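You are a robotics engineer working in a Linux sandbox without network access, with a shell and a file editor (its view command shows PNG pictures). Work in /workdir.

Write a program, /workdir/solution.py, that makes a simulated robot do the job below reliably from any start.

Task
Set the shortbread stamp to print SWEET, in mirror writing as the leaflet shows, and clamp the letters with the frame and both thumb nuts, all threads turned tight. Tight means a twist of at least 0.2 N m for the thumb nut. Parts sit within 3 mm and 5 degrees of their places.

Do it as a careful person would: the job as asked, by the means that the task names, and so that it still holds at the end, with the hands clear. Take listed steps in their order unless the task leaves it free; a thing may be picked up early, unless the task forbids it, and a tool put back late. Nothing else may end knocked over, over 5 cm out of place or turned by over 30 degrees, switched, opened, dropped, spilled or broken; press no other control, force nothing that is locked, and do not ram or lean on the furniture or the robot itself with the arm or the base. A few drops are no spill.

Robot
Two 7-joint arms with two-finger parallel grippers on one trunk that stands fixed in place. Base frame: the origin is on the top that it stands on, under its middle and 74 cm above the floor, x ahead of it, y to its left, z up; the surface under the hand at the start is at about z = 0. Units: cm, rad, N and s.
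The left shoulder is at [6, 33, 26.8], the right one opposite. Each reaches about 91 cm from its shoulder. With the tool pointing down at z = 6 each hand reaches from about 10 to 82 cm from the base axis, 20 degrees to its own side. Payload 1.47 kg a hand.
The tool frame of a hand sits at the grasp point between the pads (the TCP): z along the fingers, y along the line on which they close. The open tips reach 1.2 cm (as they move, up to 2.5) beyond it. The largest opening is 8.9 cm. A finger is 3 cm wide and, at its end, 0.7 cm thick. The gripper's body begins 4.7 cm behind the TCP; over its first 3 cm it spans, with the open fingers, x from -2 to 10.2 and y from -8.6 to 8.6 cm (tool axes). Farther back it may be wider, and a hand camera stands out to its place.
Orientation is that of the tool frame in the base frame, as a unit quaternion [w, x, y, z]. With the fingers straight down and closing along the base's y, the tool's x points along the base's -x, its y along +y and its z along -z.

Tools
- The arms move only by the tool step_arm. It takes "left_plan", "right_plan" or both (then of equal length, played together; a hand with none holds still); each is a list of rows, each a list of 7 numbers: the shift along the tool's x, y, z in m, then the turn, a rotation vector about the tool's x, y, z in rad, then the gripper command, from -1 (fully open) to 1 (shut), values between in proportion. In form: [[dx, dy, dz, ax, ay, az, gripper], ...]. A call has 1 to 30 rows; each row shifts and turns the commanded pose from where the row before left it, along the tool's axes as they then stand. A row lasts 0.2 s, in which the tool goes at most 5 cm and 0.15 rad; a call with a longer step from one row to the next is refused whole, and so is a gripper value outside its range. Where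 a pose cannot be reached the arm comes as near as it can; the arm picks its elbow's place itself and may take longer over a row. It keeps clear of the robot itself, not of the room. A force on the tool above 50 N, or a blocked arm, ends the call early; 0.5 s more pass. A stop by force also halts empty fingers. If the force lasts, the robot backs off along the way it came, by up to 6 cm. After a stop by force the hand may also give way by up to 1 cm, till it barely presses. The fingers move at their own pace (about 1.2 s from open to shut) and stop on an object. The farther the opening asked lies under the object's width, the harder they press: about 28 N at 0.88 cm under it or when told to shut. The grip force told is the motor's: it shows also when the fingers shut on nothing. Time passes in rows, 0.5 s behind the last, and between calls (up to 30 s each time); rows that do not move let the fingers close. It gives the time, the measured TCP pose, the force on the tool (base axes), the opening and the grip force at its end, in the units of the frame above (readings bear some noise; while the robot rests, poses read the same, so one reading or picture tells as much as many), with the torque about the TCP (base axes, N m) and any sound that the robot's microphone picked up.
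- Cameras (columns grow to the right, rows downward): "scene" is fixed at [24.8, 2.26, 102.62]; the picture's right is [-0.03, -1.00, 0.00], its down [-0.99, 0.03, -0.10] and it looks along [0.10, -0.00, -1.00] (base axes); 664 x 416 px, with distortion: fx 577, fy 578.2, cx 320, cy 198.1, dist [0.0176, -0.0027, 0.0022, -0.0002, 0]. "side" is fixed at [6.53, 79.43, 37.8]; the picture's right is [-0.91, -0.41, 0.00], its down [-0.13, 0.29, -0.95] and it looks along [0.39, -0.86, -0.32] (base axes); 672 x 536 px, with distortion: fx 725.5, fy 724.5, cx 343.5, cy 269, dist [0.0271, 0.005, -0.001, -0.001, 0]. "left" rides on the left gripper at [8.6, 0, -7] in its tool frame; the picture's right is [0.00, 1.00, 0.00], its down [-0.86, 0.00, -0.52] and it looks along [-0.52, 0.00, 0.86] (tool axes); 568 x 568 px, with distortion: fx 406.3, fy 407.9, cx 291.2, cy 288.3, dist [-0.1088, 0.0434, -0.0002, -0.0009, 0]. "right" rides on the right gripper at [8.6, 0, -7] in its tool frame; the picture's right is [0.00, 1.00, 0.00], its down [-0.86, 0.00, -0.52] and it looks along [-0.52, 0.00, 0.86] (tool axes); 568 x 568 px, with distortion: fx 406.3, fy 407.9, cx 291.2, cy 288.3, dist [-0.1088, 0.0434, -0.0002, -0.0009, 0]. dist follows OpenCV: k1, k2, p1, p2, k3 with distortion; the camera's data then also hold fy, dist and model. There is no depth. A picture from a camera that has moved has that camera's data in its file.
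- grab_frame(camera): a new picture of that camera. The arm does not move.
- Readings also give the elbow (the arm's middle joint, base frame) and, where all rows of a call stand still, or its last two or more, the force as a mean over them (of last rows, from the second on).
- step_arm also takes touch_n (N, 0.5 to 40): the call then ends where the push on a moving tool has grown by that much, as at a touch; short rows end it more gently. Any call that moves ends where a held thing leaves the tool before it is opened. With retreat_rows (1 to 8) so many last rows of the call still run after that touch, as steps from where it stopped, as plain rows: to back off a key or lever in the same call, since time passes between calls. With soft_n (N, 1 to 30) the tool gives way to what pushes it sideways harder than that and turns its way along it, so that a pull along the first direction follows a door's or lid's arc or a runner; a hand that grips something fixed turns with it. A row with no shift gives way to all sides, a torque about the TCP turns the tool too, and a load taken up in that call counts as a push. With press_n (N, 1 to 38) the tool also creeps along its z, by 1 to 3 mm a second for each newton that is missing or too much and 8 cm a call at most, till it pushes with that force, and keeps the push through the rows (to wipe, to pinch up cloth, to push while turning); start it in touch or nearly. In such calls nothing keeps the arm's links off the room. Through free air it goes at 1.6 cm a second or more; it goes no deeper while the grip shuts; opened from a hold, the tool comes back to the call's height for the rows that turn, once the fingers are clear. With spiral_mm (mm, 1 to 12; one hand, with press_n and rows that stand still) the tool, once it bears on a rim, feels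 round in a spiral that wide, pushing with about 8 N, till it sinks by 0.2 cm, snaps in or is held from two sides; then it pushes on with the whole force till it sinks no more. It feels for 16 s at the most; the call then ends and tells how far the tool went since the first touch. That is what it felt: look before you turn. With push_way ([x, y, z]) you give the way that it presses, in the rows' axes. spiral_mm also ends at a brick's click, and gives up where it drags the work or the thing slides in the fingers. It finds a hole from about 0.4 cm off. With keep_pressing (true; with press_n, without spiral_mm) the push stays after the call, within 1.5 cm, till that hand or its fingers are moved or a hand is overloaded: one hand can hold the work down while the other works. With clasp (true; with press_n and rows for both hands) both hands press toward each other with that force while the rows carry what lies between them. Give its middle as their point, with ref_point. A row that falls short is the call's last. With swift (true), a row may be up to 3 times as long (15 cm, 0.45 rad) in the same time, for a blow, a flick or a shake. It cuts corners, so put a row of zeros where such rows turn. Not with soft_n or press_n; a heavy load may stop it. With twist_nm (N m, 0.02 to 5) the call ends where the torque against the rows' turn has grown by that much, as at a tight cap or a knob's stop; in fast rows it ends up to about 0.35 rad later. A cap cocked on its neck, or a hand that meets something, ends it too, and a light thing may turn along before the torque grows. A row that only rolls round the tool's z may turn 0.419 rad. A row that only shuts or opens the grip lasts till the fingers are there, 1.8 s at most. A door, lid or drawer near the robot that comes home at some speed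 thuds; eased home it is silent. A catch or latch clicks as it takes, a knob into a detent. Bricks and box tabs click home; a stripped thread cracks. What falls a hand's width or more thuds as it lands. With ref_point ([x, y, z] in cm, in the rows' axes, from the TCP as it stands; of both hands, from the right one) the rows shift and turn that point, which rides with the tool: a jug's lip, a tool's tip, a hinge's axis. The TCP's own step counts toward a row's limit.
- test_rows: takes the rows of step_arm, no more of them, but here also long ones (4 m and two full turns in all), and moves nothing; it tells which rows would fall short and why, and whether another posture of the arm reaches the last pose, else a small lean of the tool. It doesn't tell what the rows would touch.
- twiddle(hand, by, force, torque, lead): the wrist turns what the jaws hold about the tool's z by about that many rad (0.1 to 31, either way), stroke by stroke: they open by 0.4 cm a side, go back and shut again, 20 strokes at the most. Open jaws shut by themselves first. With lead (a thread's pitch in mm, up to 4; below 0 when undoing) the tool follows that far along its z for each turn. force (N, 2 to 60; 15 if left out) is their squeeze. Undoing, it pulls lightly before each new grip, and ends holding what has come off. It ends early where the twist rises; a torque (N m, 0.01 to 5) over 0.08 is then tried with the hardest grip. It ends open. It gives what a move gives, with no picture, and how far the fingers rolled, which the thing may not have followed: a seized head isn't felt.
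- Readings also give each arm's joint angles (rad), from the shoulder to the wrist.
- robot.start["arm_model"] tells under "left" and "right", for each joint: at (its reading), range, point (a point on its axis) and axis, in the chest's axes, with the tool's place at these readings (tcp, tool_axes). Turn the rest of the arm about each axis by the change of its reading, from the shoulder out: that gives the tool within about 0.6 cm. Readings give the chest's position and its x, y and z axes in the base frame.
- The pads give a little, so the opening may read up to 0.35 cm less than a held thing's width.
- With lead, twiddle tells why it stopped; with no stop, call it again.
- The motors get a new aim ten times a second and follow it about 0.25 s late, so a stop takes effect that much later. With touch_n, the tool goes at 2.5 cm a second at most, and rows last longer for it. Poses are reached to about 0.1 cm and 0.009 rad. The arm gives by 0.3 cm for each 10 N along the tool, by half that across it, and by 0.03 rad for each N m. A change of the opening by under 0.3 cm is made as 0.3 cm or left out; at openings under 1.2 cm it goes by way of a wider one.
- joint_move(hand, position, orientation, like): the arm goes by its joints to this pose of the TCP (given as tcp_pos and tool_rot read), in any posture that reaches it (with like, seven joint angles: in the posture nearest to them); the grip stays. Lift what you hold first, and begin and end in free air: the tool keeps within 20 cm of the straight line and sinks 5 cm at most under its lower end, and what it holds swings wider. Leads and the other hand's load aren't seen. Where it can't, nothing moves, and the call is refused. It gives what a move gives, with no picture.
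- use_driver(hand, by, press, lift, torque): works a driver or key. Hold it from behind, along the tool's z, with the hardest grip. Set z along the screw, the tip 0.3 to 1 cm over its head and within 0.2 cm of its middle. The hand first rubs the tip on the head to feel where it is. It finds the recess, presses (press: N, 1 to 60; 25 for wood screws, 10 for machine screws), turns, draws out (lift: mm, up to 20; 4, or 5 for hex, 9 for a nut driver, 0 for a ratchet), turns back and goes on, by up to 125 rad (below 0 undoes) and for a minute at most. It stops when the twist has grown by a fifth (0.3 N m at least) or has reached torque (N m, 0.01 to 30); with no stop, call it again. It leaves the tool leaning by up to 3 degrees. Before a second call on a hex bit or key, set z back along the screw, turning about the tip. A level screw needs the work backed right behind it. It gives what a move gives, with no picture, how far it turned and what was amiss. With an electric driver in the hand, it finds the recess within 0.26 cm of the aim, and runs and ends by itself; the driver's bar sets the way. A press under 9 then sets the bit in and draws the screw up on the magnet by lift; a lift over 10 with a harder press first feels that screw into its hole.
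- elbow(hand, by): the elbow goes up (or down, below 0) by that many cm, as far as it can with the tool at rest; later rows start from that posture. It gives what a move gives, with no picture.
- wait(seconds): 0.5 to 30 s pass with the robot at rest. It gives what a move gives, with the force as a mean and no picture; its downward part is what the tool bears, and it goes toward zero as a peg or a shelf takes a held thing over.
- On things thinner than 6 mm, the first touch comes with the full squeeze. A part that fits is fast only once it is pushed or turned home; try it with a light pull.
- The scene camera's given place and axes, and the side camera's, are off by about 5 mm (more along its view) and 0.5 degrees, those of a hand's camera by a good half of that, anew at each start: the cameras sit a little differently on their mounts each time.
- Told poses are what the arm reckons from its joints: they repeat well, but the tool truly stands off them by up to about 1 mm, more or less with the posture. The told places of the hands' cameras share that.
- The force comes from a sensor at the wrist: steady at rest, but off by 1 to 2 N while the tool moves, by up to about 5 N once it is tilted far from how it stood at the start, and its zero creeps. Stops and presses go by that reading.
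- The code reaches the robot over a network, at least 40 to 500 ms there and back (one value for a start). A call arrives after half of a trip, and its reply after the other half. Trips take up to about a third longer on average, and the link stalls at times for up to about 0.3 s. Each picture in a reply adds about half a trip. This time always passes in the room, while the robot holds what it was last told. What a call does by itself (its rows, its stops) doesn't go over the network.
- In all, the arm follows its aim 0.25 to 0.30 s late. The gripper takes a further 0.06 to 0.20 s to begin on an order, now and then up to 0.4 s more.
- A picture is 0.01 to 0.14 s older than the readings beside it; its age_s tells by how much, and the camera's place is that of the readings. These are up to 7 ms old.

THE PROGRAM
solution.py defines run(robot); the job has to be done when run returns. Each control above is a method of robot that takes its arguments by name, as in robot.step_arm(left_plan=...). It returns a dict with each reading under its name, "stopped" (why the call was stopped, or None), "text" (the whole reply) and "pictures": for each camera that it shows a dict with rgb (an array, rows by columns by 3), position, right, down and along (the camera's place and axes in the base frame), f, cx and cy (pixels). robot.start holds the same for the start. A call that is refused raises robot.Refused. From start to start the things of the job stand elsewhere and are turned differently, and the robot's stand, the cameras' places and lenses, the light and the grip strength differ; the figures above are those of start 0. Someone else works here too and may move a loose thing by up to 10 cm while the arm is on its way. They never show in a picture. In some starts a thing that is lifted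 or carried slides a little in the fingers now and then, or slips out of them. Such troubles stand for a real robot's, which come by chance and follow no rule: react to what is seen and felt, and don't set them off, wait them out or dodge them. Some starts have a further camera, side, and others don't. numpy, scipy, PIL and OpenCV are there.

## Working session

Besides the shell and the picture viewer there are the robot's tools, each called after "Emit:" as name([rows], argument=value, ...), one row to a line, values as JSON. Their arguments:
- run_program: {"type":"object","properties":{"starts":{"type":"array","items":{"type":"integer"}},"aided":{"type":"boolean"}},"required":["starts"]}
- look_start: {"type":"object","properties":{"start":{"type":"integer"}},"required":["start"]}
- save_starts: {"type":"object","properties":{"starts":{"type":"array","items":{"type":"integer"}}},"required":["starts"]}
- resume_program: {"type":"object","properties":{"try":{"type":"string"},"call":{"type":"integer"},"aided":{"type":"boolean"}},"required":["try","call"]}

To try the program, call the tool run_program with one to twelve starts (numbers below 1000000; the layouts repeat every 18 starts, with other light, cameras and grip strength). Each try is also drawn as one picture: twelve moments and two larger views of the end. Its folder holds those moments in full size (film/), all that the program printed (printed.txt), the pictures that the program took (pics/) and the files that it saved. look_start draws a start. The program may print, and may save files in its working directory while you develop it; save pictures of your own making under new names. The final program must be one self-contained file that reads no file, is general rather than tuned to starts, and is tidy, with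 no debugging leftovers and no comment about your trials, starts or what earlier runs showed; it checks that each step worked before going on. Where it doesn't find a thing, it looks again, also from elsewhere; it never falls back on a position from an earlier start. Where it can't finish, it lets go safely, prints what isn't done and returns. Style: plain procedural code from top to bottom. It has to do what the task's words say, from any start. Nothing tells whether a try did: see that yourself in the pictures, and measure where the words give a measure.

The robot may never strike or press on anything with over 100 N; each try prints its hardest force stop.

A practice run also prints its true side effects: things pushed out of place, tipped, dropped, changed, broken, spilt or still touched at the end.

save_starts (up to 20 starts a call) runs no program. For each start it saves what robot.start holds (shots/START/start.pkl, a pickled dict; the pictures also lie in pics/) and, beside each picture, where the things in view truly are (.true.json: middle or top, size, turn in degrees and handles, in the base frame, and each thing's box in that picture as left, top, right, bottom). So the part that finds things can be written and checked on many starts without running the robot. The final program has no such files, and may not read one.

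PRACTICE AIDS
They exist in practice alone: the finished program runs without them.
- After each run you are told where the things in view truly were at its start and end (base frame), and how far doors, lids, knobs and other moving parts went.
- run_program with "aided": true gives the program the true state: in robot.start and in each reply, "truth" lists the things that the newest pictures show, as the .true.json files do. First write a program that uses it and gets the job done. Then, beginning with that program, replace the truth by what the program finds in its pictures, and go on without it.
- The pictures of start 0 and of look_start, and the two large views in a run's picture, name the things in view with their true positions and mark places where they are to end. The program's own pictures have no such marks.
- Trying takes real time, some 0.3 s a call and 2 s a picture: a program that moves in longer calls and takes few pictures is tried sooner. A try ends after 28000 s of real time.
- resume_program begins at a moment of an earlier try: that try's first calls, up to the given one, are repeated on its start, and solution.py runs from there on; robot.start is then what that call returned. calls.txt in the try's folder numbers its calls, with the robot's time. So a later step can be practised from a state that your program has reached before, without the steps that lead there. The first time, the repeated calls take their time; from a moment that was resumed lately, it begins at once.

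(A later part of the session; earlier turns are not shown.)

```bash
cd /workdir && sed -n 1060,1620p solution.py
```

```text
        boxes = np.vstack([boxes, solid_boxes(dict(part, pose=part["seat"]))])
    return edges, boxes


def set_pose(thing, pose):
    """Note a thing's pose; what is seated on the block goes along with it."""
    thing["pose"] = pose
    if thing["kind"] == "block":
        for part in seated():
            part["pose"] = pose @ part["seat"]


def fit_plate(views, kind, pose, blockers=()):
    """Fit the block or the frame from a rough pose. It counts as level unless a slant fits much better."""
    edges, boxes = shape_of(kind)
    slants = [turn(x, y) for x, y in ((0, 0), (0.3, 0), (-0.3, 0), (0, 0.15), (0, -0.15))]
    if kind == "frame" and (len(views) > 1 or NOW["failures"]):
        slants += [shift(0, y, z) @ turn(x=angle) for y in np.linspace(-1.5, 1.5, 5)
                   for z in (-1, 0, 1) for angle in np.linspace(-1.5, 1.5, 11)]
    starts = [(levelled(pose), 1e-4)] + [(pose @ slant, 0.1) for slant in slants]
    fits = [fit_edges(views, edges, boxes, start, (0.5, 0.5, 0.5, tilt, tilt, 0.1),
                      (7, 5, 4, 3, 3, 2, 2), blockers) for start, tilt in starts]
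    # Seen edge on, all of a plate's edges would fit one and the same line.
    eyes = np.array([carry(inverse(fit[0]), views[0]["pose"][:3, 3]) for fit in fits])
    counts = [fit[2] for fit in fits] * np.where(eyes[:, 2] > 0.2 * length(eyes), 1, 0.45)
    best = np.argmax(np.r_[counts[:2] * (1.12, 1.03), counts[2:]])
    return *fits[best][:2], counts[best]


def find_plate(views, kind):
    """Search the views for the block or the frame. Gives its pose, or None."""
    views = [without_leaflet(view) for view in views]
    images = [np.log(view["rgb"] + 15) for view in views]
    edges = shape_of(kind)[0]
    best, most = None, 0.5 * len(edges)
    for z in (3.2, 2.4) if kind == "block" else (2.5, 1.0, 4.5):
        for pose in likely_places(edge_map(views, images, z), edges, z, 3):
            points = carry(pose, edges[:, :3])
            view = max(views, key=lambda view: read(view["free"], project(view, points)).mean()
                       - 0.01 * length((view["pose"] - pose)[:3, 3]))
            pose, _, good = fit_plate([view], kind, pose)
            in_the_open = distances(furniture(), pose[None, :3, 3]).min() > 1
            # The shiny frame takes on the colour of the ground where it leans steeply.
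            mirrors = kind == "frame" and lean(pose) > 0.5 and good > 0.8 * len(edges)
            if good > most and in_the_open and (mirrors or colour_share(view, kind, pose) > 0.5):
                best, most = pose, good
        if most > 0.75 * len(edges):
            break
    return best


def colour_share(view, kind, pose):
    """How much of a plate's top shows its own colour: the frame is grey, the bare block wooden."""
    framed = kind == "frame" or any(part["kind"] == "frame" for part in seated())
    pixels = project(view, carry(pose, rim(9.0, 1.75, 0, 0.5)[:, :3]))
    grey, wood = (read(view["masks"][name], pixels) for name in ("grey", "wood"))
    own, rival = (grey, wood) if framed else (wood, grey)
    free = read(view["free"], pixels)
    return (((own > 0.3) & (own > rival - 0.3)) * free).sum() / (free.sum() + 1)


def floor_under(points):
    """The height of the table or the board under each point."""
    on_board = (np.abs(carry(inverse(NOW["board"]), points)[..., :2]) < (33, 8)).all(axis=-1)
    return on_board * BOARD_TOP


def firm_under(kind, pose):
    """Whether a thing at this pose would lie well on the board or well off it."""
    half = (2.5, 2.5) if kind in COLOUR else (9.0, 1.8)
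    return np.ptp(floor_under(carry(pose, rim(*half, 0, 0.8)[:, :3]))) == 0


def floors_near(*points):
    """The heights of what a small thing near one of these points may rest on."""
    floors = set()
    for point in points:
        sunken = [block["pose"][2, 3] - POCKET_DEPTH for block in things_of("block")
                  if over(block, point, -1.0)]
        floors.update(sunken or floor_under(point + ring(1.5, 0, 8)[:, :3]))
        floors.update(plate["pose"][2, 3] for plate in things_of("block") + things_of("frame")
                      if over(plate, point, 1.0))
    return sorted(floors)


def nearest(things, point):
    return min(things, key=lambda thing: length(thing["pose"][:3, 3] - point))


def clashes(thing):
    """Whether a tile or nut would be where another one is known to be."""
    return any(length((other["pose"] - thing["pose"])[:3, 3]) < 1.2
               for other in NOW["things"] if other["kind"] in COLOUR)


def small_things():
    return [thing for thing in NOW["things"] if thing["kind"] in COLOUR and "seat" not in thing]


def in_plain_view(view, point, but=None):
    """Whether a small thing at this point would be seen whole."""
    points = point + ring(1.9, 0, 12)[:, :3] @ view["pose"][:3, :3].T
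    if read(view["free"], project(view, points)).min() < 0.99:
        return False
    return not any(hidden(solid_boxes(other), view["pose"][:3, 3], point[None] + (0, 0, 0.6))[0]
                   for other in all_but(but) + in_hands())


def still_there(view, thing):
    """Whether a view shows the thing's colour at its place."""
    patch = cut_out(view, COLOUR[thing["kind"]], thing["pose"][:3, 3], ())
    body = coloured_part(patch, thing["kind"], thing["pose"]) * patch["counts"]
    return (body * patch["mask"]).sum() >= 0.4 * body.sum()


def unexplained(view, known):
    """Colour and middle pixel of the patches that no known thing accounts for, largest first."""
    scale = view["focal"][0] / view["pose"][2, 3]
    open_to = view["free"]
    for thing in known:
        if thing["kind"] in COLOUR:
            open_to = open_to * (1 - covered(view, solid_boxes(thing), int(0.25 * scale)))
    patches = []
    for colour in sorted(set(COLOUR.values())):
        mask = cv2.morphologyEx(np.uint8(view["masks"][colour] * open_to > 0.6), cv2.MORPH_CLOSE,
                                np.ones((int(0.3 * scale) + 1,) * 2))
        _, _, stats, middles = cv2.connectedComponentsWithStats(mask)
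        patches += [(area, colour, tuple(middle)) for area, middle
                    in zip(stats[1:, cv2.CC_STAT_AREA] / scale ** 2, middles[1:]) if 1.3 < area < 30]
    return [patch[1:] for patch in sorted(patches, reverse=True)[:15]]


def in_hands():
    return [dict(held, pose=tool_pose(hand) @ held["pose"])
            for hand, held in NOW["held"].items() if held]


def notice(view):
    """Forget the tiles and nuts that have gone from a view and take note of new ones."""
    for thing in small_things():
        if in_plain_view(view, thing["pose"][:3, 3], thing) and not still_there(view, thing):
            NOW["things"] = all_but(thing)
    known, masked = NOW["things"] + in_hands(), without_leaflet(view)
    for colour, pixel in unexplained(masked, known):
        floors = floors_near(at_height(view, pixel, 2.0))
        point = at_height(view, pixel, floors[-1] + 1.0)
        if point[0] > 10 and in_plain_view(view, point):
            thing = identify([masked], colour, point, floors, known)
            if doubt(thing) < 0.5 and not clashes(thing):
                NOW["things"].append(thing)


def hands_for(point):
    """Both hands, the nearer one first."""
    return sorted(HANDS, key=lambda hand: length((shoulder(hand) - point)[:2]))


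def look_at(point, distance, sides=(0,)):
    """Views from above a point, one for each sideways shift; none if no hand gets there."""
    swivel = 0.5 * np.sin(2.4 * NOW["setbacks"])
    yaws = (0, 0.4, -0.4, 0.8, -0.8, 1.6, -1.6)
    for far, pitch, hand, yaw in itertools.product((distance, distance + 4), (0.4, 0.0, -0.3),
                                                   hands_for(point), yaws):
        tools = [hand_down(*point, yaw + swivel, pitch) @ shift(0.39 * far - 8.6, side, 7 - 0.92 * far)
                 for side in sides]
        if all(feasible(hand, tool) and finger_space(tool, WIDEST) > 0.7 for tool in tools):
            park(OTHER[hand])
            grip(hand, WIDEST)
            views = []
            for tool in tools:
                travel(hand, tool)
                views.append(look(hand))
            return views
    return []


def survey():
    """Look over the top and find the board and all the loose parts afresh."""
    rows = (41, 20, 62) if NOW["look wide"] else (41,)
    aside = 8 * np.sin(1.7 * NOW["setbacks"])
    views = [view for y in (46, 23, 0, -23, -46) for x in rows
             for view in look_at(np.array([x, y + aside, 0]), 40)]
    if not views:
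        raise Setback("no hand gets over the top")
    if not NOW["board found"]:
        find_board(views)
        NOW["board found"] = True
    NOW["things"] = things_of("block") + seated() if seated() else []
    pose = None if things_of("frame") else find_plate(views, "frame")
    if pose is not None:
        NOW["things"].append({"kind": "frame", "pose": pose})
        if round_the_letters(views, pose):
            NOW["things"][-1]["seat"] = FRAME_SEAT
    pose = find_plate(views, "block")
    if pose is not None:
        if not seated():
            NOW["things"].append({"kind": "block"})
        set_pose(things_of("block")[0],
                 max((pose, pose @ turn(z=np.pi)), key=lambda twin: letters_seen(views, twin)))
    for view in views:
        notice(view)


def letters_seen(views, pose):
    """The share of the seated tiles that shows where they would be with the block at a pose."""
    seen = expected = 0.0
    for view, part in itertools.product(views, seated()):
        if part["kind"] in STROKES:
            pixels = project(view, carry(pose @ part["seat"], rim(0.6, 0.7, 0.9, 0.3)[:, :3]))
            free = read(view["free"], pixels)
            seen += free @ read(view["masks"][COLOUR[part["kind"]]], pixels)
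            expected += free.sum()
    return seen / (expected + 1)


def round_the_letters(views, pose):
    """Whether the frame, seen at this pose, lies flat on the block with the whole word in its window."""
    block = pose @ inverse(FRAME_SEAT)
    return (len(seated()) == len(WORD) and lean(pose) < 0.03 and come_to_rest("block", block) is not None
            and max(letters_seen(views, block @ turn(z=angle)) for angle in angles(2)) > 0.4)


def come_to_rest(kind, pose):
    """The pose of resting on the table or the board that a measured pose comes close to, if any."""
    for rest in RESTS if kind in STROKES else RESTS[:1]:
        between = pose @ inverse(rest)
        level = resting(kind, levelled(between) @ rest)
        if lean(between) < 0.17 and abs(level[2, 3] - pose[2, 3]) < 0.4:
            return level
    return None


def resting(kind, pose):
    """The same pose, set down on the table or the board."""
    rounding = 0.04 if kind in STROKES else 0.0
    return shift(z=floor_under(pose[:3, 3]) + rounding - underside(kind, pose)) @ pose


def in_front_of(thing):
    """The boxes of all that may hide a thing, drawn a little large."""
    others = all_but(thing, *(seated() if thing["kind"] == "block" else ())) + in_hands()
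    return [part @ np.diag([1.1, 1.1, 1.1, 1] if other["kind"] in COLOUR else np.ones(4))
            for other in others for part in solid_boxes(other)]


def track(views, plate):
    """Follow a small move of the block or the frame over its support. Tells whether it is seen."""
    edges, boxes = shape_of(plate["kind"])
    starts = [(0, 0)] + list(itertools.product((-0.8, -0.4, 0, 0.4, 0.8), repeat=2))
    fits = [fit_edges(views, edges, boxes, plate["pose"] @ shift(*start), (0.3, 0.3, 0.02, 1e-4, 1e-4, 0.04),
                      (10, 6, 4, 2, 2) if index else (5, 3, 2, 2), in_front_of(plate))
            for index, start in enumerate(starts)]
    pose, share, good = max(fits, key=lambda fit: fit[1] * fit[2] * (1.1 if fit is fits[0] else 1))
    if share < 0.5 or good < 25:
        return False
    set_pose(plate, pose)
    return True


def track_small(view, thing):
    """Follow a small move of a tile or nut. Tells whether its colour or, in glare, its edges are seen."""
    kind, before = thing["kind"], thing["pose"]
    pose, coloured = before, still_there(view, thing)
    if coloured:
        patch = cut_out(view, COLOUR[kind], before[:3, 3], all_but(thing))
        pose = fit_colour([patch], kind, before, ON_THE_LEVEL[:2] if kind == "nut" else ON_THE_LEVEL)
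    own_axes = before[:3, :3] ** 2
    slack = np.r_[(0.1, 0.1, 1e-3) @ own_axes, (1e-5, 1e-5, 1e-5 if kind == "nut" else 0.03) @ own_axes]
    finer, share, good = max((fit_edges([view], EDGES[kind], BOXES[kind], start, slack, (4, 3, 2, 2))
                              for start in (pose, before)), key=lambda fit: fit[2])
    sharp = share > 0.55 and good > 25
    thing["pose"] = finer if sharp else pose
    return (coloured or sharp) and length((thing["pose"] - before)[:3, 3]) < 0.6


def refit(views, plate):
    """Correct the pose of the block or the frame by close views. Tells whether it is seen."""
    pose, share, good = fit_plate(views, plate["kind"], plate["pose"], in_front_of(plate))
    if share < (0.7 if lean(pose) > 0.5 else 0.5) or good < 120:
        return False
    level = come_to_rest(plate["kind"], pose)
    # On even ground it could only lean if its middle were raised.
    flat = level is not None and (
        lean(pose) < 0.01 or (firm_under(plate["kind"], level) and pose[2, 3] < level[2, 3] + 0.12))
    set_pose(plate, level if flat else pose)
    return True


def inspect_plate(plate):
    """Look closely, from two sides, at the block or the frame. Gives the views."""
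    views = look_at(plate["pose"][:3, 3], 27, (-5, 5))
    if not (views and refit(views, plate)):
        NOW["look wide"] = NOW["failures"] > 0
        raise Setback(f"the {plate['kind']} is not where it was")
    return views


def make_out(views, colour, pixel, earlier):
    """The tile or nut that the first of some close views shows at a pixel."""
    floors = floors_near(at_height(views[0], pixel, 1.5), at_height(views[0], pixel, 4.5))
    points = [at_height(views[0], pixel, floor + 1.0) for floor in floors]
    point = max(points, key=lambda point: sum(
        read(view["masks"][colour], project(view, point + ring(0.9, 0, 12)[:, :3])).sum() for view in views))
    hints = [thing for thing in earlier if length((thing["pose"][:3, 3] - point)[:2]) < 1.3]
    thing = identify(views, colour, point, floors, NOW["things"], hints)
    if thing["kind"] == "nut":
        slack, level = (0.2, 0.2, 0.2, 0.15, 0.15, 1e-5), shift(*thing["pose"][:3, 3])
        finer, share, _ = max((fit_edges(views, EDGES["nut"], BOXES["nut"], pose, slack, (6, 4, 3, 2, 2))
                               for pose in (thing["pose"], level)), key=lambda fit: fit[2])
        thing["pose"] = finer if share > 0.5 and lean(thing["pose"]) < 0.9 else thing["pose"]
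    level = come_to_rest(thing["kind"], thing["pose"])
    thing["level"] = level is not None
    if thing["level"]:
        patches = [cut_out(view, colour, level[:3, 3], NOW["things"]) for view in views]
        thing["pose"] = fit_colour(patches, thing["kind"], level, ON_THE_LEVEL)
    if thing["kind"] == "nut":
        thing["pose"] = thing["pose"] @ turn(z=heading(NOW["board"]) - heading(thing["pose"]))
    return thing


def inspect(point):
    """Look closely, from two sides, around a point. Notes the tiles and nuts there afresh and gives them."""
    views = [without_leaflet(view) for view in look_at(point, 19, (-6, 6))]
    for block in things_of("block"):
        if views and over(block, point, 1.0) and not track(views, block):
            raise Setback("the block is not where it was")
    earlier = [thing for thing in small_things() if length((thing["pose"][:3, 3] - point)[:2]) < 5.5]
    NOW["things"] = all_but(*earlier)
    earlier += [{"kind": kind, "pose": block["pose"] @ seat @ shift(z=0.5)}
                for block in things_of("block") for kind, seat in STEPS if kind == "nut"]
    found = []
    for order in (views, views[::-1]) if views else ():
        for colour, pixel in unexplained(order[0], NOW["things"]):
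            near = length((at_height(order[0], pixel, point[2]) - point)[:2]) < 7
            if near and not any(covered(order[0], solid_boxes(thing), 0)[int(pixel[1]), int(pixel[0])]
                                for thing in found if COLOUR[thing["kind"]] == colour):
                thing = make_out(order, colour, pixel, earlier)
                if doubt(thing) < 0.5 and not clashes(thing):
                    found.append(thing)
                    NOW["things"].append(thing)
    for view in views:
        notice(view)
    return found


def find(kind, near):
    """The loose part of a kind that lies nearest to a point, after a close look at it."""
    for _ in range(5):
        loose = [thing for thing in things_of(kind) if "seat" not in thing]
        alike = [thing for thing in small_things()
                 if COLOUR[thing["kind"]] == COLOUR.get(kind) and "level" not in thing]
        if not loose + alike:
            break
        thing = nearest(loose + alike, near)
        if kind not in COLOUR:
            inspect_plate(thing)
            return thing
        found = [one for one in inspect(thing["pose"][:3, 3]) if one["kind"] == kind]
        if found:
            return nearest(found, near)
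    NOW["look wide"] = True
    raise Setback(f"no {name_of(kind)} is to be seen")


# ------------------------------------------------------ taking and putting down
# A grasp is a dict: the thing's kind, its pose in the tool frame and its width.

OPENING = 1.0   # how much wider than a thing the fingers open
SQUEEZE = 1.0   # how much narrower they are told to shut
HOVER = 3.5     # the height of the last look before going down
NUT_WIDTH = 2.55
BODY_WIDTH = 1.8
STUD_WIDTH = 0.6


def straight_grasp(kind, width, x, depth):
    """From straight above, with the thing's origin at x and the tips that deep under it."""
    return {"kind": kind, "pose": shift(x, 0, finger_reach(width) - depth) @ FINGERS_DOWN, "width": width}


def mounting_grasps(kind):
    """The grasps with which a part can be put on the block.

    A tile is held off the fingers' middle, so that they miss its seated neighbour.
    """
    if kind == "frame":
        return [straight_grasp(kind, 4.4, x, depth) for x in (0, 2, -2, 3, -3) for depth in (0.65, 0.36)]
    if kind == "nut":
        return [straight_grasp(kind, NUT_WIDTH, 0, 0.3)]
    return [straight_grasp(kind, BODY_WIDTH, x, 0.15) for x in (-0.8, 0.8)]


def twins(kind):
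    """The turns about its own axis after which a part looks the same."""
    count = {"nut": 12, "S": 2, "frame": 2, "block": 2}.get(kind, 1)
    return [turn(z=angle) for angle in angles(count)]


def best_first(options):
    """Pairs of merit and choice, sorted, less those that are ruled out."""
    return sorted((option for option in options if option[0] > -np.inf), key=lambda option: -option[0])


def tool_for(pose, grasp):
    return pose @ inverse(grasp["pose"])


def room_for(thing, pose, grasp):
    """The fingers' distance from all else as they come down and shut, with the thing at a pose."""
    tool = tool_for(pose, grasp)
    shut = space_between(tool @ finger_boxes(grasp["width"]), all_but(thing)) + 0.15
    return min(shut, *(finger_space(raised(tool, up), grasp["width"] + OPENING, [thing]) for up in (0, 1.5)))


def least_room():
    """The room that the fingers need; the more has failed, the less is asked for."""
    return max(0.12 - 0.06 * NOW["failures"], -0.2)


def reaches(hand, tool):
    return feasible(hand, tool) and feasible(hand, raised(tool, HOVER + 2))


def can_take(hand, tool):
    """Whether a hand gets to a grasp, and no grasp like it has failed twice."""
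    return sum(much_alike(tool, missed) for missed in NOW["missed"]) < 2 and reaches(hand, tool)


def letting_go(pose, grasp):
    """The tool pose for letting go of a thing so that it comes to rest at this pose.

    A hand that would have to lean far sets it on its edge, from where it tips into place.
    """
    tool = tool_for(pose, grasp)
    if grasp["kind"] == "frame":
        tool = tool @ turn(x=np.clip(np.arctan2(tool[2, 1], -tool[2, 2]), -0.9, 0.9))
    pitch = np.arctan2(tool[2, 0], -tool[2, 2])
    tool = tool @ turn(y=-np.sign(pitch) * np.clip(abs(pitch) - 0.7, 0, 0.3))
    tipped = tool @ grasp["pose"]
    sink = underside(grasp["kind"], tipped) - underside(grasp["kind"], pose)
    return shift(*(pose - tipped)[:2, 3], -sink) @ tool


def drop_of(grasp, rest):
    """How far a thing held so has to fall into a way of resting; infinite if it must not."""
    kind = grasp["kind"]
    tool = letting_go(shift(z=-underside(kind, rest)) @ rest, grasp)
    drop = max(0, 0.15 - corners(tool @ finger_boxes(grasp["width"]))[..., 2].min(),
               0.9 - (carry(tool, HAND_BALLS[:, :3])[:, 2] - HAND_BALLS[:, 3]).min())
    return drop if abs(tool[2, 1]) < 0.3 and drop < (1.5 if kind == "nut" else 0.5) else np.inf


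def pinches(kind):
    """The ways to pinch a tile or a nut.

    Each is a turn that sets y from finger to finger, the width, and the face's span along z.
    """
    if kind == "nut":
        return [(turn(z=angle), NUT_WIDTH, (-0.5, 0.5)) for angle in angles(12)]
    ways = [(np.eye(4), BODY_WIDTH, (-0.5, 1.0)), (turn(z=np.pi / 2), 1.6, (-0.5, 1.0)),
            (np.eye(4), 2.4, (-1.3, -0.7)), (turn(x=np.pi / 2), 2.7, (-0.6, 0.6))]
    return [(across @ turn(z=angle), width, span) for across, width, span in ways for angle in angles(2)]


def slanted_grasps(kind, lying, pinch, pitch):
    """The grasps of a tile or nut with one pinch and one pitch of the hand, each with its merit."""
    across, width, span = pinch
    pose = lying @ across
    half, aside = (0.3, 0.8) if kind == "nut" else (0.7, 1.2)
    face = np.array(list(itertools.product(np.linspace(-half, half, 7), [0], np.linspace(*span, 7))))
    foot = np.array(list(itertools.product(np.linspace(-0.8, 0.8, 9), [0], (FOOT_TOP, -TILE_HALF))))
    middle = shift(*carry(pose, face.mean(axis=0)))
    middle[:3, 1:3] = np.c_[pose[:3, 1], -upward(pose)]
    middle[:3, 0] = np.cross(middle[:3, 1], middle[:3, 2])
    tip, floor, options = finger_reach(width), underside(kind, lying), []
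    awkward = 0.2 * abs(pitch) + 0.5 * (kind != "nut" and width > BODY_WIDTH)
    for x, depth in itertools.product(np.linspace(-aside, aside, 13), np.linspace(-0.2, 0.7, 10)):
        tool = middle @ turn(y=pitch) @ shift(x, 0, depth - tip)
        on_pad, by_pad = (carry(inverse(tool) @ pose, points) for points in (face, foot))
        contact = ((np.abs(on_pad[:, 0]) < 1.5) & (on_pad[:, 2] < tip - 0.1)).mean()
        on_foot = ((np.abs(by_pad[:, 0]) < 1.7) & (by_pad[:, 2] < tip + 0.1)).any()
        lowest = carry(tool, [(-1.6, 0, tip), (1.6, 0, tip)])[:, 2].min()
        if contact > 0.2 and not (on_foot and width == BODY_WIDTH) and lowest > floor + 0.08:
            grasp = {"kind": kind, "pose": inverse(tool) @ lying, "width": width}
            options.append((min(contact, 0.65) - 0.06 * abs(x) - awkward, grasp))
    return options


def plate_grasps(kind, pose):
    """Groups of grasps with their merits: across a plate, or across a bar beside the frame's window.

    The upper bar of a leaning frame can also be pinched askew, by a more upright hand.
    """
    # Each span is the middle and the width of what is pinched, how far along, and the skew.
    spans, depths = [(0, 5.0, 4.5, 0)], (1.7, 1.1)
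    if kind == "frame":
        spans, depths = [(0, 4.4, 4.5, 0), (1.6, 1.2, 3, 0), (-1.6, 1.2, 3, 0)], (0.8, 0.36)
        slope = np.arctan2(pose[2, 1], pose[2, 2])
        spans += [(np.copysign(1.6, slope), 1.2, 3, skew) for skew in (slope / 2, slope) if abs(skew) > 0.2]
    groups = []
    for (y, across, far, skew), yaw in itertools.product(spans, angles(2)):
        # The section's lower top corner, seen from its middle along the fingers.
        _, half, corner = carry(turn(x=-abs(skew)), (0, across / 2, FRAME_HEIGHT / 2))
        for x in np.arange(-far, far + 1, 1.5):
            top = shift(x, y, -FRAME_HEIGHT / 2) @ turn(x=-skew) @ shift(z=corner) @ turn(z=yaw)
            merit = -0.08 * abs(x) - 0.2 * abs(y) - 0.4 * abs(skew)
            grasps = [straight_grasp(kind, 2 * half, 0, depth) for depth in depths]
            groups.append([(merit + 0.3 * depth, dict(grasp, pose=grasp["pose"] @ inverse(top)))
                           for depth, grasp in zip(depths, grasps)])
    return groups


def any_grasps(thing, pose, rest):
    """From each direction, the best grasp that brings a thing from a pose to a way of resting."""
    kind = thing["kind"]
    if kind in COLOUR:
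        groups = [slanted_grasps(kind, pose, pinch, pitch) for pinch in pinches(kind)
                  if abs((pose @ pinch[0])[2, 1]) < 0.5 and abs((rest @ pinch[0])[2, 1]) < 0.3
                  for pitch in (0, 0.4, -0.2, -0.38, -0.55)]
    else:
        groups = plate_grasps(kind, pose)
    best = []
    for group in groups:
        group = best_first((merit - 0.4 * drop_of(grasp, rest), grasp) for merit, grasp in group)
        group = group[::1 + len(group) // 15]
        rooms = [room_for(thing, pose, grasp) for _, grasp in group]
        best += best_first((merit + min(room, 0.45) - 0.3 * abs(tool_for(pose, grasp)[2, 1]), grasp)
                           for (merit, grasp), room in zip(group, rooms) if room > least_room())[:1]
    return [grasp for _, grasp in best_first(best)]


def free_spots(thing):
    """Level poses on the board and in front of it with room for a thing, the handiest first."""
    kind, rated = thing["kind"], []
    middle = carry(NOW["board"], (0, -3, 0)) * (1, 0.7, 1)
    for x, y in itertools.product(range(-28, 29, 2), (1, -1, -3, -5, -12, -14, -16, -18)):
        pose = resting(kind, NOW["board"] @ shift(x, y))
        if pose[0, 3] < 25 or not firm_under(kind, pose):
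            continue
        boxes = solid_boxes({"kind": kind, "pose": pose})
        room = min(space_between(boxes, all_but(thing)),
                   distances(NOW["board"] @ BOXES["board"][1:], edge_points(boxes)).min() + 1)
        way = length(pose[:3, 3] - middle) + 0.6 * length((pose - thing["pose"])[:3, 3])
        if room > 1.5:
            rated.append((way - 6 * min(room, 4.5), pose))
    spots = []
    for _, pose in sorted(rated, key=lambda option: option[0]):
        if all(length((pose - other)[:2, 3]) > 3 for other in spots):
            spots.append(pose)
    return spots[:20]


def landing(hand, thing, grasp, rest, spots, suits=None):
    """A pose at which a hand can put down what it holds so, in this way of resting; or None."""
    kind, drop = thing["kind"], drop_of(grasp, rest)
    if drop == np.inf:
        return None
    for spot in spots:
        yaws = angles(12 if kind in COLOUR else 2)
        poses = [resting(kind, spot @ turn(z=yaw) @ rest) for yaw in yaws]
        for pose in sorted(poses, key=lambda pose: -tool_for(pose, grasp)[1, 1]):
```

```bash
cd /workdir && sed -n 1620,2202p solution.py
```

```text
        for pose in sorted(poses, key=lambda pose: -tool_for(pose, grasp)[1, 1]):
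            tool = shift(z=drop) @ letting_go(pose, grasp)
            if (reaches(hand, tool) and room_for(thing, tool @ grasp["pose"], grasp) > 0.4
                    and (suits is None or suits(pose))):
                return pose
    return None


def hover_over(hand, tool, gap):
    park(OTHER[hand])
    grip(hand, gap)
    travel(hand, raised(tool, HOVER))


def sight(hand, thing):
    """Take a last look at a thing from just above it and correct its place."""
    view = look(hand)
    if not (track_small(view, thing) if thing["kind"] in COLOUR else track([view], thing)):
        raise Setback(f"the {name_of(thing['kind'])} is not where it was")


def reach_round(hand, tool):
    """Lower the open fingers to a pose, feeling for anything in their way."""
    glide(hand, raised(tool, HOVER - 0.7), touch_n=4)
    if not glide(hand, tool, 0.25, touch_n=3) and length((tool_pose(hand) - tool)[:3, 3]) > 0.25:
        raise Setback("the fingers met something on their way down")


def take(hand, thing, grasp):
    # A grasp counts as missed until the fingers have shut on the thing.
    NOW["missed"].append(tool_for(thing["pose"], grasp))
    hover_over(hand, NOW["missed"][-1], grasp["width"] + OPENING)
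    sight(hand, thing)
    tool = tool_for(thing["pose"], grasp)
    reach_round(hand, tool)
    if abs(grip(hand, grasp["width"] - SQUEEZE) - grasp["width"] + 0.05) > 0.25:
        raise Setback(f"the fingers did not shut on the {name_of(thing['kind'])} as they should")
    NOW["missed"].pop()
    x, _, z = offset(tool_pose(hand), tool)[:3]
    NOW["held"][hand] = dict(grasp, pose=shift(x, 0, z) @ grasp["pose"])
    NOW["things"] = all_but(thing)
    glide(hand, raised(NOW["aim"][hand], HOVER), 0.7)


def check_hold(hand, view):
    """See how the held thing sits in the fingers now. Gives how far it has slid and swung."""
    held = NOW["held"][hand]
    kind, tool = held["kind"], view["tool"]
    pivot, own_axes = shift(*held["pose"][:3, 3]), held["pose"][:3, :3] ** 2
    slack = np.r_[(0.05, 0.02, 0.15) @ own_axes, (0.005, 0.03, 0.008) @ own_axes]
    rated = [(0.4, np.zeros(6))]
    for z, angle in itertools.product(np.linspace(-0.3, 0.75, 8), (-0.16, 0, 0.16)):
        pose = tool @ shift(z=z) @ pivot @ turn(y=angle) @ inverse(pivot) @ held["pose"]
        pose, share, _ = fit_edges([view], EDGES[kind], BOXES[kind], pose,
                                   slack * (1 if kind in STROKES else 2), (6, 4, 3, 2, 2))
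        slid = offset(tool @ held["pose"], pose)
        rated.append((share - 0.1 * length(slid[:3]) - 0.8 * length(slid[3:]), slid))
    slid = max(rated, key=lambda option: option[0])[1]
    held["pose"] = held["pose"] @ nudge(slid)
    return length(slid[:3]), length(slid[3:])


def release(hand, pose):
    """Open the fingers, rise clear and note that the thing now lies at this pose."""
    held, NOW["held"][hand] = NOW["held"][hand], None
    NOW["things"].append({"kind": held["kind"], "pose": pose})
    grip(hand, held["width"] + OPENING)
    glide(hand, raised(NOW["aim"][hand], HOVER), 0.7)


def put_down(hand, pose):
    """Set what a hand holds down at a pose, after a look whether the place is still free."""
    held = NOW["held"][hand]
    planned = letting_go(pose, held)
    travel(hand, shift(z=HOVER + 1.5) @ planned)
    view = look(hand)
    check_hold(hand, view)
    notice(view)
    if space_between(solid_boxes(dict(held, pose=pose)), NOW["things"]) < 0.5:
        raise Setback("the free spot is taken")
    tool = letting_go(pose, held)
    if not feasible(hand, shift(z=0.3) @ tool):
        tool = planned
    clear = max(0.6, 0.5 + floor_under(pose[:3, 3]) - corners(load_boxes(hand, tool))[..., 2].min())
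    if not glide(hand, shift(z=clear) @ tool, 0.4, touch_n=3):
        if (tool_pose(hand) - tool)[2, 3] > clear + 0.4 + 0.7 * NOW["failures"]:
            raise Setback("something is in the way on the free spot")
    else:
        glide(hand, shift(z=-0.6) @ tool, 0.1, touch_n=2.5)
    release(hand, pose)


def way_to_rest(thing, pose, rest, spots, suits=None):
    """A hand, a grasp and a landing that bring a thing from a pose to a way of resting; or None."""
    grasps = [(hand, grasp) for grasp in any_grasps(thing, pose, rest) for hand in hands_for(pose[:3, 3])
              if can_take(hand, tool_for(pose, grasp))]
    for hand, grasp in grasps[:24]:
        goal = landing(hand, thing, grasp, rest, spots, suits)
        if goal is not None:
            return hand, grasp, goal
    return None


def ways_clear(thing):
    """The level shifts that would draw a thing away from what is near it, the best first."""
    others = all_but(thing, *(seated() if thing["kind"] == "block" else ()))
    rated = []
    for angle in angles(12):
        spaces = []
        for far in (1.5, 3, 4.5):
            move = shift(far * np.cos(angle), far * np.sin(angle))
            boxes = shift(z=0.5) @ move @ solid_boxes(thing)
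            points = edge_points(boxes)
            space = min(space_between(boxes, others), distances(furniture(), points).min())
            spaces.append(space if distances(ground(), points).min() > 0 else -1)
        if min(spaces) > -0.3 and min(spaces[1:]) > 0:
            rated.append((sum(spaces) + 3 * firm_under(thing["kind"], move @ thing["pose"]), move))
    return [move for _, move in best_first(rated)]


def draw_clear(thing, tight_spot):
    """Slide a thing to where there is more room. Tells whether a hand could try that.

    The block is drawn by the stud next to the tight spot, anything else by the shut
    finger tips resting on it.
    """
    pose = thing["pose"]
    if thing["kind"] == "block":
        gap = STUD_WIDTH + OPENING
        stud = np.copysign(STUD_X, carry(inverse(pose), tight_spot)[0])
        tips = [pose @ hand_down(x, y, 0.3, yaw) for x in (stud, -stud)
                for y in (0, -1, 1) for yaw in (-np.pi / 2, np.pi / 2)]
    else:
        gap = 0
        top = corners(solid_boxes(thing))[..., 2].max()
        tips = [hand_down(*pose[:2, 3], top - 0.3, heading(pose) + yaw) @ turn(x=tilt)
                for tilt in (0, 0.45, -0.45) for yaw in (*angles(2), *angles(24))]
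    tools = [tip @ shift(z=-finger_reach(gap)) for tip in tips]
    tools = [tool for tool in tools if finger_space(tool, gap, [thing]) > least_room()]
    for move, tool, hand in itertools.product(ways_clear(thing)[:3], tools, hands_for(pose[:3, 3])):
        if can_take(hand, tool) and reaches(hand, move @ tool):
            NOW["missed"].append(tool)
            hover_over(hand, tool, gap)
            glide(hand, raised(tool, -2), 0.2, touch_n=2.5)
            grip(hand, 0)
            glide(hand, move @ NOW["aim"][hand], 0.2, press_n=3, soft_n=10)
            NOW["aim"][hand] = tool_pose(hand)
            grip(hand, gap)
            glide(hand, raised(NOW["aim"][hand], HOVER), 0.7)
            return True
    return False


def make_room(thing):
    """Part a thing from what hems it in.

    A block beside it gives way where the thing cannot, and first where the frame leans steeply on it.
    """
    kind, pose = thing["kind"], thing["pose"]
    order = [thing]
    if kind != "block" and underside(kind, pose) < floor_under(pose[:3, 3]) + 1.2:
        order += [block for block in things_of("block") if space_between(solid_boxes(thing), [block]) < 2.5]
    if (kind == "frame" and lean(pose) > 0.45) != (len(NOW["missed"]) % 3 == 2):
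        order.reverse()
    for one in order:
        if draw_clear(one, pose[:3, 3]):
            return


def relay(thing, suits=None):
    """Put a thing on a free spot: upright and to suit, else upright, else ready to be stood up."""
    pose, spots, upright = thing["pose"], free_spots(thing), RESTS[0]
    way = way_to_rest(thing, pose, upright, spots, suits) or way_to_rest(thing, pose, upright, spots)
    for rest in RESTS[1:5] if thing["kind"] in COLOUR else ():
        way = way or way_to_rest(thing, pose, rest, spots[:4],
                                 lambda lying: way_to_rest(thing, lying, upright, spots))
    if way is None:
        make_room(thing)
        raise Setback(f"the fingers cannot get at the {name_of(thing['kind'])}")
    hand, grasp, goal = way
    take(hand, thing, grasp)
    put_down(hand, goal)


def put_aside(hand):
    """Put what a hand holds on a free spot."""
    thing = in_hands()[0]
    spots = free_spots(thing)[NOW["failures"] // 2:]
    for rest in RESTS:
        pose = landing(hand, thing, NOW["held"][hand], rest, spots)
        if pose is not None:
            put_down(hand, pose)
            return
    raise Setback(f"there is no room to put the {name_of(thing['kind'])} down")


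# ------------------------------------------------------------------- the job

TIGHTENING_NM = 0.3   # the twist that a nut is turned with
TIGHT_NM = 0.22       # the least twist that it has to bear
NUT_LEAD_IN = 0.38    # how far a nut slips over its stud before the thread takes
NUT_OPENING = NUT_WIDTH + 0.55
WRIST_END = 2.85      # the wrist rolls this far either way


def the_block():
    if not things_of("block"):
        NOW["look wide"] = True
        raise Setback("the block is not to be seen")
    return things_of("block")[0]


def turner(block_pose, seat):
    """The hand on a stud's side of the block."""
    return "left" if (block_pose @ seat - block_pose)[1, 3] > 0 else "right"


def nut_tool(point, yaw):
    """The tool pose for turning a nut whose middle is at this point."""
    return hand_down(*point, yaw) @ shift(z=0.25 - finger_reach(NUT_WIDTH))


def wrist_angle(hand, joints):
    """The angle of the last joint, counted the way that a nut is tightened."""
    model = NOW["arms"][hand]
    return joints[6] * np.sign(np.dot(model["axis"][6], model["tool_axes"][2]))


def wound_back(hand, pose, grasp):
    """The turn of a nut's pose at which the wrist has the longest way to go."""
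    rated = []
    for twin in twins("nut"):
        joints = posture(hand, tool_for(pose @ twin, grasp))
        angle = np.pi if joints is None else wrist_angle(hand, joints)
        rated.append((-angle if angle > -WRIST_END else -np.pi, twin))
    return best_first(rated)[0][1]


def roll_left(hand):
    """How far the wrist can still roll the way that a nut is tightened."""
    return WRIST_END - wrist_angle(hand, reading(hand, "joint angles"))


def holding_tool(block, pose, seat):
    """Where the other hand can hold the block, leaning away from a stud; or None."""
    far_end = pose @ turn(z=0 if seat[0, 3] > 0 else np.pi)
    mounted = [block] + seated() + [part for kind in (*WORD, "frame") for part in things_of(kind)]
    for depth, x, pitch in itertools.product((1.0, 0.35), (7.8, 9.0, 6.8), (-0.5, -0.35)):
        tool = far_end @ hand_down(-x, 0, -depth, 0, pitch) @ shift(z=-finger_reach(5.0))
        if (finger_space(tool, 5.0 + OPENING, mounted) > 0.15
                and reaches(OTHER[turner(pose, seat)], tool)):
            return tool
    return None


def workable(block, pose):
    """Whether every step can be done with the block at this pose."""
    if pose[1, 0] > 0:
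        pose = pose @ turn(z=np.pi)
    if lean(pose) > 0.025 or pose[1, 0] > -0.85 or not firm_under("block", pose):
        return False
    for kind, seat in STEPS:
        if kind != "nut":
            tool = tool_for(pose @ seat, mounting_grasps(kind)[0])
            if not any(feasible(hand, tool) for hand in HANDS):
                return False
        else:
            # The wrist rolls a little less than a full turn.
            turns = [feasible(turner(pose, seat), nut_tool((pose @ seat)[:3, 3], yaw)) for yaw in angles(8)]
            if sum(turns) < 7 or holding_tool(block, pose, seat) is None:
                return False
    return True


def check_letters(views):
    """Count a letter as loose again unless these views show it standing in its pocket."""
    if any(part["kind"] == "frame" for part in seated()):
        return
    for part in seated():
        kind, place = part["kind"], part["pose"]
        patches = [cut_out(view, COLOUR[kind], place[:3, 3], all_but(part)) for view in views]
        pose = fit_colour(patches, kind, place, ANY_WAY)
        if misfit(patches, kind, pose) > 0.3 or not in_seat(kind, offset(place, pose)):
            del part["seat"]


def lay_block():
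    """See to it that the block lies flat where both hands can work on it."""
    for frame in things_of("frame"):
        if "seat" not in frame and over(the_block(), frame["pose"][:3, 3], 1.5):
            refit(inspect_plate(frame), the_block())
            relay(frame)
            raise Setback("the frame hid the block")
    for _ in range(4):
        block = the_block()
        check_letters(inspect_plate(block))
        if workable(block, block["pose"]):
            yaw = heading(block["pose"])
            if not seated():
                yaw = yaw % np.pi - np.pi
            set_pose(block, resting("block", shift(*block["pose"][:3, 3]) @ turn(z=yaw)))
            return
        relay(block, lambda pose: workable(block, pose))
    raise Setback("the block does not come to lie as it should")


def direct_way(thing, pose, seat):
    """A hand, a grasp and a twin of the pose with which a part goes straight to its seat; or None."""
    kind, block = thing["kind"], the_block()
    hands = [turner(block["pose"], seat)] if kind == "nut" else hands_for(pose[:3, 3])
    for hand, grasp in itertools.product(hands, mounting_grasps(kind)):
        place = block["pose"] @ seat
        there = tool_for(place @ wound_back(hand, place, grasp) if kind == "nut" else place, grasp)
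        room = min(room_for(thing, place, grasp), finger_space(there, grasp["width"], [thing]))
        if not reaches(hand, there) or (kind in STROKES and room < 0.1):
            continue
        rated = []
        for twin in twins(kind):
            tool, room = tool_for(pose @ twin, grasp), room_for(thing, pose @ twin, grasp)
            if room > 0.2 and can_take(hand, tool):
                roll = abs(posture(hand, tool)[6] - posture(hand, there)[6])
                rated.append((0.05 * roll - min(room, 0.8), pose @ twin))
        if rated:
            return hand, grasp, min(rated, key=lambda option: option[0])[1]
    return None


def line_up(hand, seat, rise):
    """Bring the held part near its seat and see both in one picture.

    rise is the height over the seat at which it may first touch. Gives the tool pose
    that seats it.
    """
    block, held = the_block(), NOW["held"][hand]
    # The frame would hide the block, so it waits on the robot's side of it.
    aside = -5.0 * np.sign(block["pose"][0, 1]) if held["kind"] == "frame" else 0.0
    wait = 2.2 if held["kind"] in STROKES else 1.5
    travel(hand, tool_for(block["pose"] @ shift(0, aside, rise + wait) @ seat, held))
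    view = look(hand)
    slid, swung = check_hold(hand, view)
    if not track([view], block):
        raise Setback("the block is not where it was")
    tool = tool_for(block["pose"] @ seat, held)
    if slid > 0.7 or swung > 0.2:
        raise Setback(f"the {name_of(held['kind'])} has slid in the fingers")
    if held["kind"] in STROKES and finger_space(tool, held["width"]) < 0.05:
        raise Setback("something is in the way on the block")
    glide(hand, shift(z=rise + wait) @ tool, 1.0)
    return tool


def feel_in(hand, tool, rise, play_cm):
    """Lower a part to its seat; where it meets a rim, feel for the opening. Tells whether it is in."""
    if glide(hand, shift(z=rise + 0.4) @ tool, 0.3, touch_n=2.5):
        glide(hand, shift(z=-0.5) @ tool, 0.1, touch_n=2)
    for search in ({}, {"spiral_mm": 3}, {"spiral_mm": 5}, {"spiral_mm": 5}):
        height = (tool_pose(hand) - tool)[2, 3]
        if height < play_cm or height > rise + 0.8:
            break
        play(hand, [np.zeros(6)] * (1 if search else 14), press_n=7, push_way=(-tool[2, :3]).tolist(),
             **search)
    miss = (tool_pose(hand) - tool)[:3, 3]
    return -0.45 < miss[2] < play_cm and length(miss[:2]) < 1.2


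def insert(hand, seat):
    """Put the held part on the block; a nut gets its first half turn."""
    held, block = NOW["held"][hand], the_block()
    if held["kind"] == "nut":
        seat = shift(seat[0, 3], 0, STUD_HEIGHT - NUT_LEAD_IN + NUT_HALF)
        seat = seat @ wound_back(hand, block["pose"] @ seat, held)
        rise, play_cm = NUT_LEAD_IN, 0.2
    else:
        rise, play_cm = (POCKET_DEPTH, 0.45) if held["kind"] in STROKES else (2.0, 0.6)
    tool = line_up(hand, seat, rise)
    if not feel_in(hand, tool, rise, play_cm):
        raise Setback(f"the {name_of(held['kind'])} did not find its seat")
    if held["kind"] == "nut":
        down = -held["pose"][:3, 2]
        play(hand, [np.r_[0, 0, 0, 0.14 * down]] * int(np.clip(roll_left(hand) / 0.14, 1, 26)),
             press_n=4, push_way=down.tolist(), ref_point=held["pose"][:3, 3].tolist())
    # Feeling for the seat may have drawn the block along.
    drawn = (tool_pose(hand) @ held["pose"] - block["pose"] @ seat)[:2, 3]
    if length(drawn) > 0.15:
        set_pose(block, shift(*drawn) @ block["pose"])
    release(hand, block["pose"] @ seat)


def roll(hand, by, stride, **options):
    """Roll the tool about its axis, stride rad a row. Tells whether it went all the way."""
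    goal, count = NOW["aim"][hand] @ turn(z=by), int(abs(by) / stride) + 1
    there = play(hand, [np.array([0, 0, 0, 0, 0, by / count])] * count, **options)
    settle()
    NOW["aim"][hand] = goal if there else tool_pose(hand)
    return there


def bears_twist(hand, free):
    """Turn on in small steps. Tells whether the wrist, at rest, feels the twist of a tight nut."""
    for _ in range(30):
        glide(hand, NOW["aim"][hand] @ turn(z=0.025))
        if reading(hand, "ft_torque")[2] - free > TIGHT_NM:
            return True
    return False


def screw_down(hand, lowest):
    """Turn the nut between the fingers, stroke by stroke. Tells whether it has come tight.

    The tool follows it down, but not below the given height.
    """
    height, snug = NOW["aim"][hand][2, 3], False
    for _ in range(12):
        roll(hand, roll_left(hand) - 2 * WRIST_END, 0.4)
        glide(hand, shift(z=height - NOW["aim"][hand][2, 3]) @ NOW["aim"][hand])
        free = reading(hand, "ft_torque")[2]
        if abs(grip(hand, NUT_WIDTH - SQUEEZE) - NUT_WIDTH) > 0.3:
            raise Setback("the fingers did not shut on the nut as they should")
        if snug:
            roll(hand, 1.5, 0.06, twist_nm=TIGHTENING_NM)
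            if bears_twist(hand, free):
                return True
        snug = not roll(hand, roll_left(hand), 0.25, twist_nm=0.1)
        height = max(lowest, height - THREAD_PITCH * (2 * WRIST_END - roll_left(hand)) / (2 * np.pi))
        grip(hand, NUT_OPENING)
    return False


def tighten(nut, seat):
    """Screw a nut on its stud down while the other hand holds the block. Tells whether it is tight."""
    block = the_block()
    hand = turner(block["pose"], seat)
    helper, holding = OTHER[hand], holding_tool(block, block["pose"], seat)
    if holding is None:
        raise Setback("there is no room to hold the block")
    home = (block["pose"] @ seat)[:3, 3]
    nut["pose"] = shift(*home[:2], np.clip(nut["pose"][2, 3], home[2], home[2] + 0.65))
    yaw = heading(wound_back(hand, shift(*home), mounting_grasps("nut")[0]))
    hover_over(hand, nut_tool(nut["pose"][:3, 3], yaw), NUT_OPENING)
    grip(helper, 5.0 + OPENING)
    travel(helper, raised(holding, HOVER))
    reach_round(helper, holding)
    if abs(grip(helper, 5.0 - SQUEEZE) - 5.0) > 0.35:
        raise Setback("the fingers did not shut on the block as they should")
    sight(hand, nut)
    reach_round(hand, nut_tool(nut["pose"][:3, 3], yaw))
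    tight = screw_down(hand, nut_tool(home, yaw)[2, 3] + 0.05)
    nut["pose"] = shift(*home)
    for each, gap in ((hand, NUT_OPENING), (helper, 5.0 + OPENING)):
        grip(each, gap)
        glide(each, raised(NOW["aim"][each], HOVER), 0.7)
    park(helper)
    return tight


def in_seat(kind, miss):
    """Whether a part that is seen this far off its seat is in it; a nut only has to be on its stud."""
    if kind == "nut":
        return length(miss[:2]) < 0.6 and length(miss[3:5]) < 0.4
    if kind == "frame":
        return (np.abs(miss) < (0.3, 0.3, 0.55, 0.15, 0.03, 0.03)).all()
    return length(miss[:2]) < 0.3 and abs(miss[2]) < 0.42 and length(miss[3:]) < 0.15


def bring(thing, seat):
    """Put a part on its seat or, where no hand can do that at once, to where one can."""
    upright = lean(thing["pose"]) < 0.03 and thing.get("level", True)
    way = direct_way(thing, thing["pose"], seat) if upright else None
    if way is None:
        relay(thing, lambda pose: direct_way(thing, pose, seat) is not None)
    else:
        hand, grasp, thing["pose"] = way
        take(hand, thing, grasp)
        insert(hand, seat)


def go_back_to(seat):
    """Take out the letters that follow an inner pocket; the fingers need one side of it free."""
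    for part in sorted(seated(), key=lambda part: part["seat"][0, 3]):
        if part["seat"][0, 3] < seat[0, 3] < POCKET_X[0]:
            del part["seat"]
            relay(part)


def mount(kind, seat):
    """Do one step of the leaflet, until a close look shows the part in its seat."""
    tight = False
    for _ in range(7):
        thing = find(kind, (the_block()["pose"] @ seat)[:3, 3])
        place = the_block()["pose"] @ seat
        miss = min((offset(place, thing["pose"] @ twin) for twin in twins(kind)),
                   key=lambda miss: abs(miss[5]))
        if not in_seat(kind, miss):
            if kind in STROKES and (NOW["failures"] > 1 or not over(the_block(), thing["pose"][:3, 3])):
                go_back_to(seat)
            bring(thing, seat)
        elif kind == "nut" and (not tight or miss[2] > 0.25):
            tight = tighten(thing, seat)
        else:
            thing.update(pose=place, seat=seat)
            return
    raise Setback(f"the {name_of(kind)} does not go into its seat")


def steps_left():
    return [(kind, seat) for kind, seat in STEPS
            if not any(np.array_equal(part["seat"], seat) for part in seated())]


def clear_hands():
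    """Free both hands: open and lift the empty ones, and put aside what the others hold."""
    for hand in HANDS:
        if not NOW["held"][hand]:
            grip(hand, min(WIDEST, max(NOW["gap"][hand], float(reading(hand, "finger_gap")) + 0.8)))
        if corners(load_boxes(hand, NOW["aim"][hand]))[..., 2].min() < 6:
            glide(hand, raised(NOW["aim"][hand], HOVER + 1), 0.7)
    for hand in sorted(HANDS, key=lambda hand: NOW["held"][hand] is not None):
        if NOW["held"][hand]:
            put_aside(hand)
        park(hand)


def let_go():
    """As a last resort, lower what is held until it bears on something and leave it there."""
    for hand in HANDS:
        if NOW["held"][hand]:
            NOW["held"][hand] = None
            glide(hand, shift(z=2 - NOW["aim"][hand][2, 3]) @ NOW["aim"][hand], 0.3, touch_n=3)
            grip(hand, float(reading(hand, "finger_gap")) + OPENING)
            glide(hand, raised(NOW["aim"][hand], 10))


def note_progress():
    """Forget the troubles of the step that has now worked."""
    NOW.update({"failures": 0, "look wide": False, "missed": [], "barred": {hand: [] for hand in HANDS}})


def begin(robot):
    """Take in what the start tells about the arms and their cameras."""
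    start = robot.start
    chest = shift(*start["chest position"])
    chest[:3, :3] = np.transpose(start["chest axes"])
    NOW.update({"robot": robot, "reply": start, "arms": start["arm_model"], "chest": chest,
                "things": [], "held": dict.fromkeys(HANDS), "gap": dict.fromkeys(HANDS, WIDEST),
                "aim": {}, "told mount": {}, "mount": {}, "mount fit": dict.fromkeys(HANDS, 0.6),
                "cast": {}, "setbacks": 0,
                # Until it is found, the board is thought of as far out of the way.
                "board": shift(300) @ turn(z=-np.pi / 2), "board found": False})
    note_progress()
    for hand in HANDS:
        picture = start["pictures"][hand]
        NOW["aim"][hand] = tool_pose(hand)
        NOW["mount"][hand] = NOW["told mount"][hand] = inverse(tool_pose(hand)) @ told_pose(picture)
        NOW["cast"][hand] = colour_cast(picture)
        refine_mount(hand, picture)


def run(robot):
    begin(robot)
    # "failures" counts the setbacks since the job last got further than before.
    furthest = 0
    while steps_left() and NOW["failures"] < 12 and NOW["setbacks"] < 40:
        try:
            clear_hands()
            survey()
            lay_block()
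            while steps_left():
                mount(*steps_left()[0])
                if len(seated()) > furthest:
                    furthest = len(seated())
                    note_progress()
        except (Setback, robot.Refused) as trouble:
            print(f"Looking again: {trouble}.")
            NOW["failures"] += 1
            NOW["setbacks"] += 1
    try:
        clear_hands()
    except (Setback, robot.Refused):
        let_go()
    if steps_left():
        print("Not done: " + ", ".join(name_of(kind) for kind, _ in steps_left()) + ".")
    else:
        print("The stamp is set to print SWEET; the frame is on and both nuts are tight.")
```

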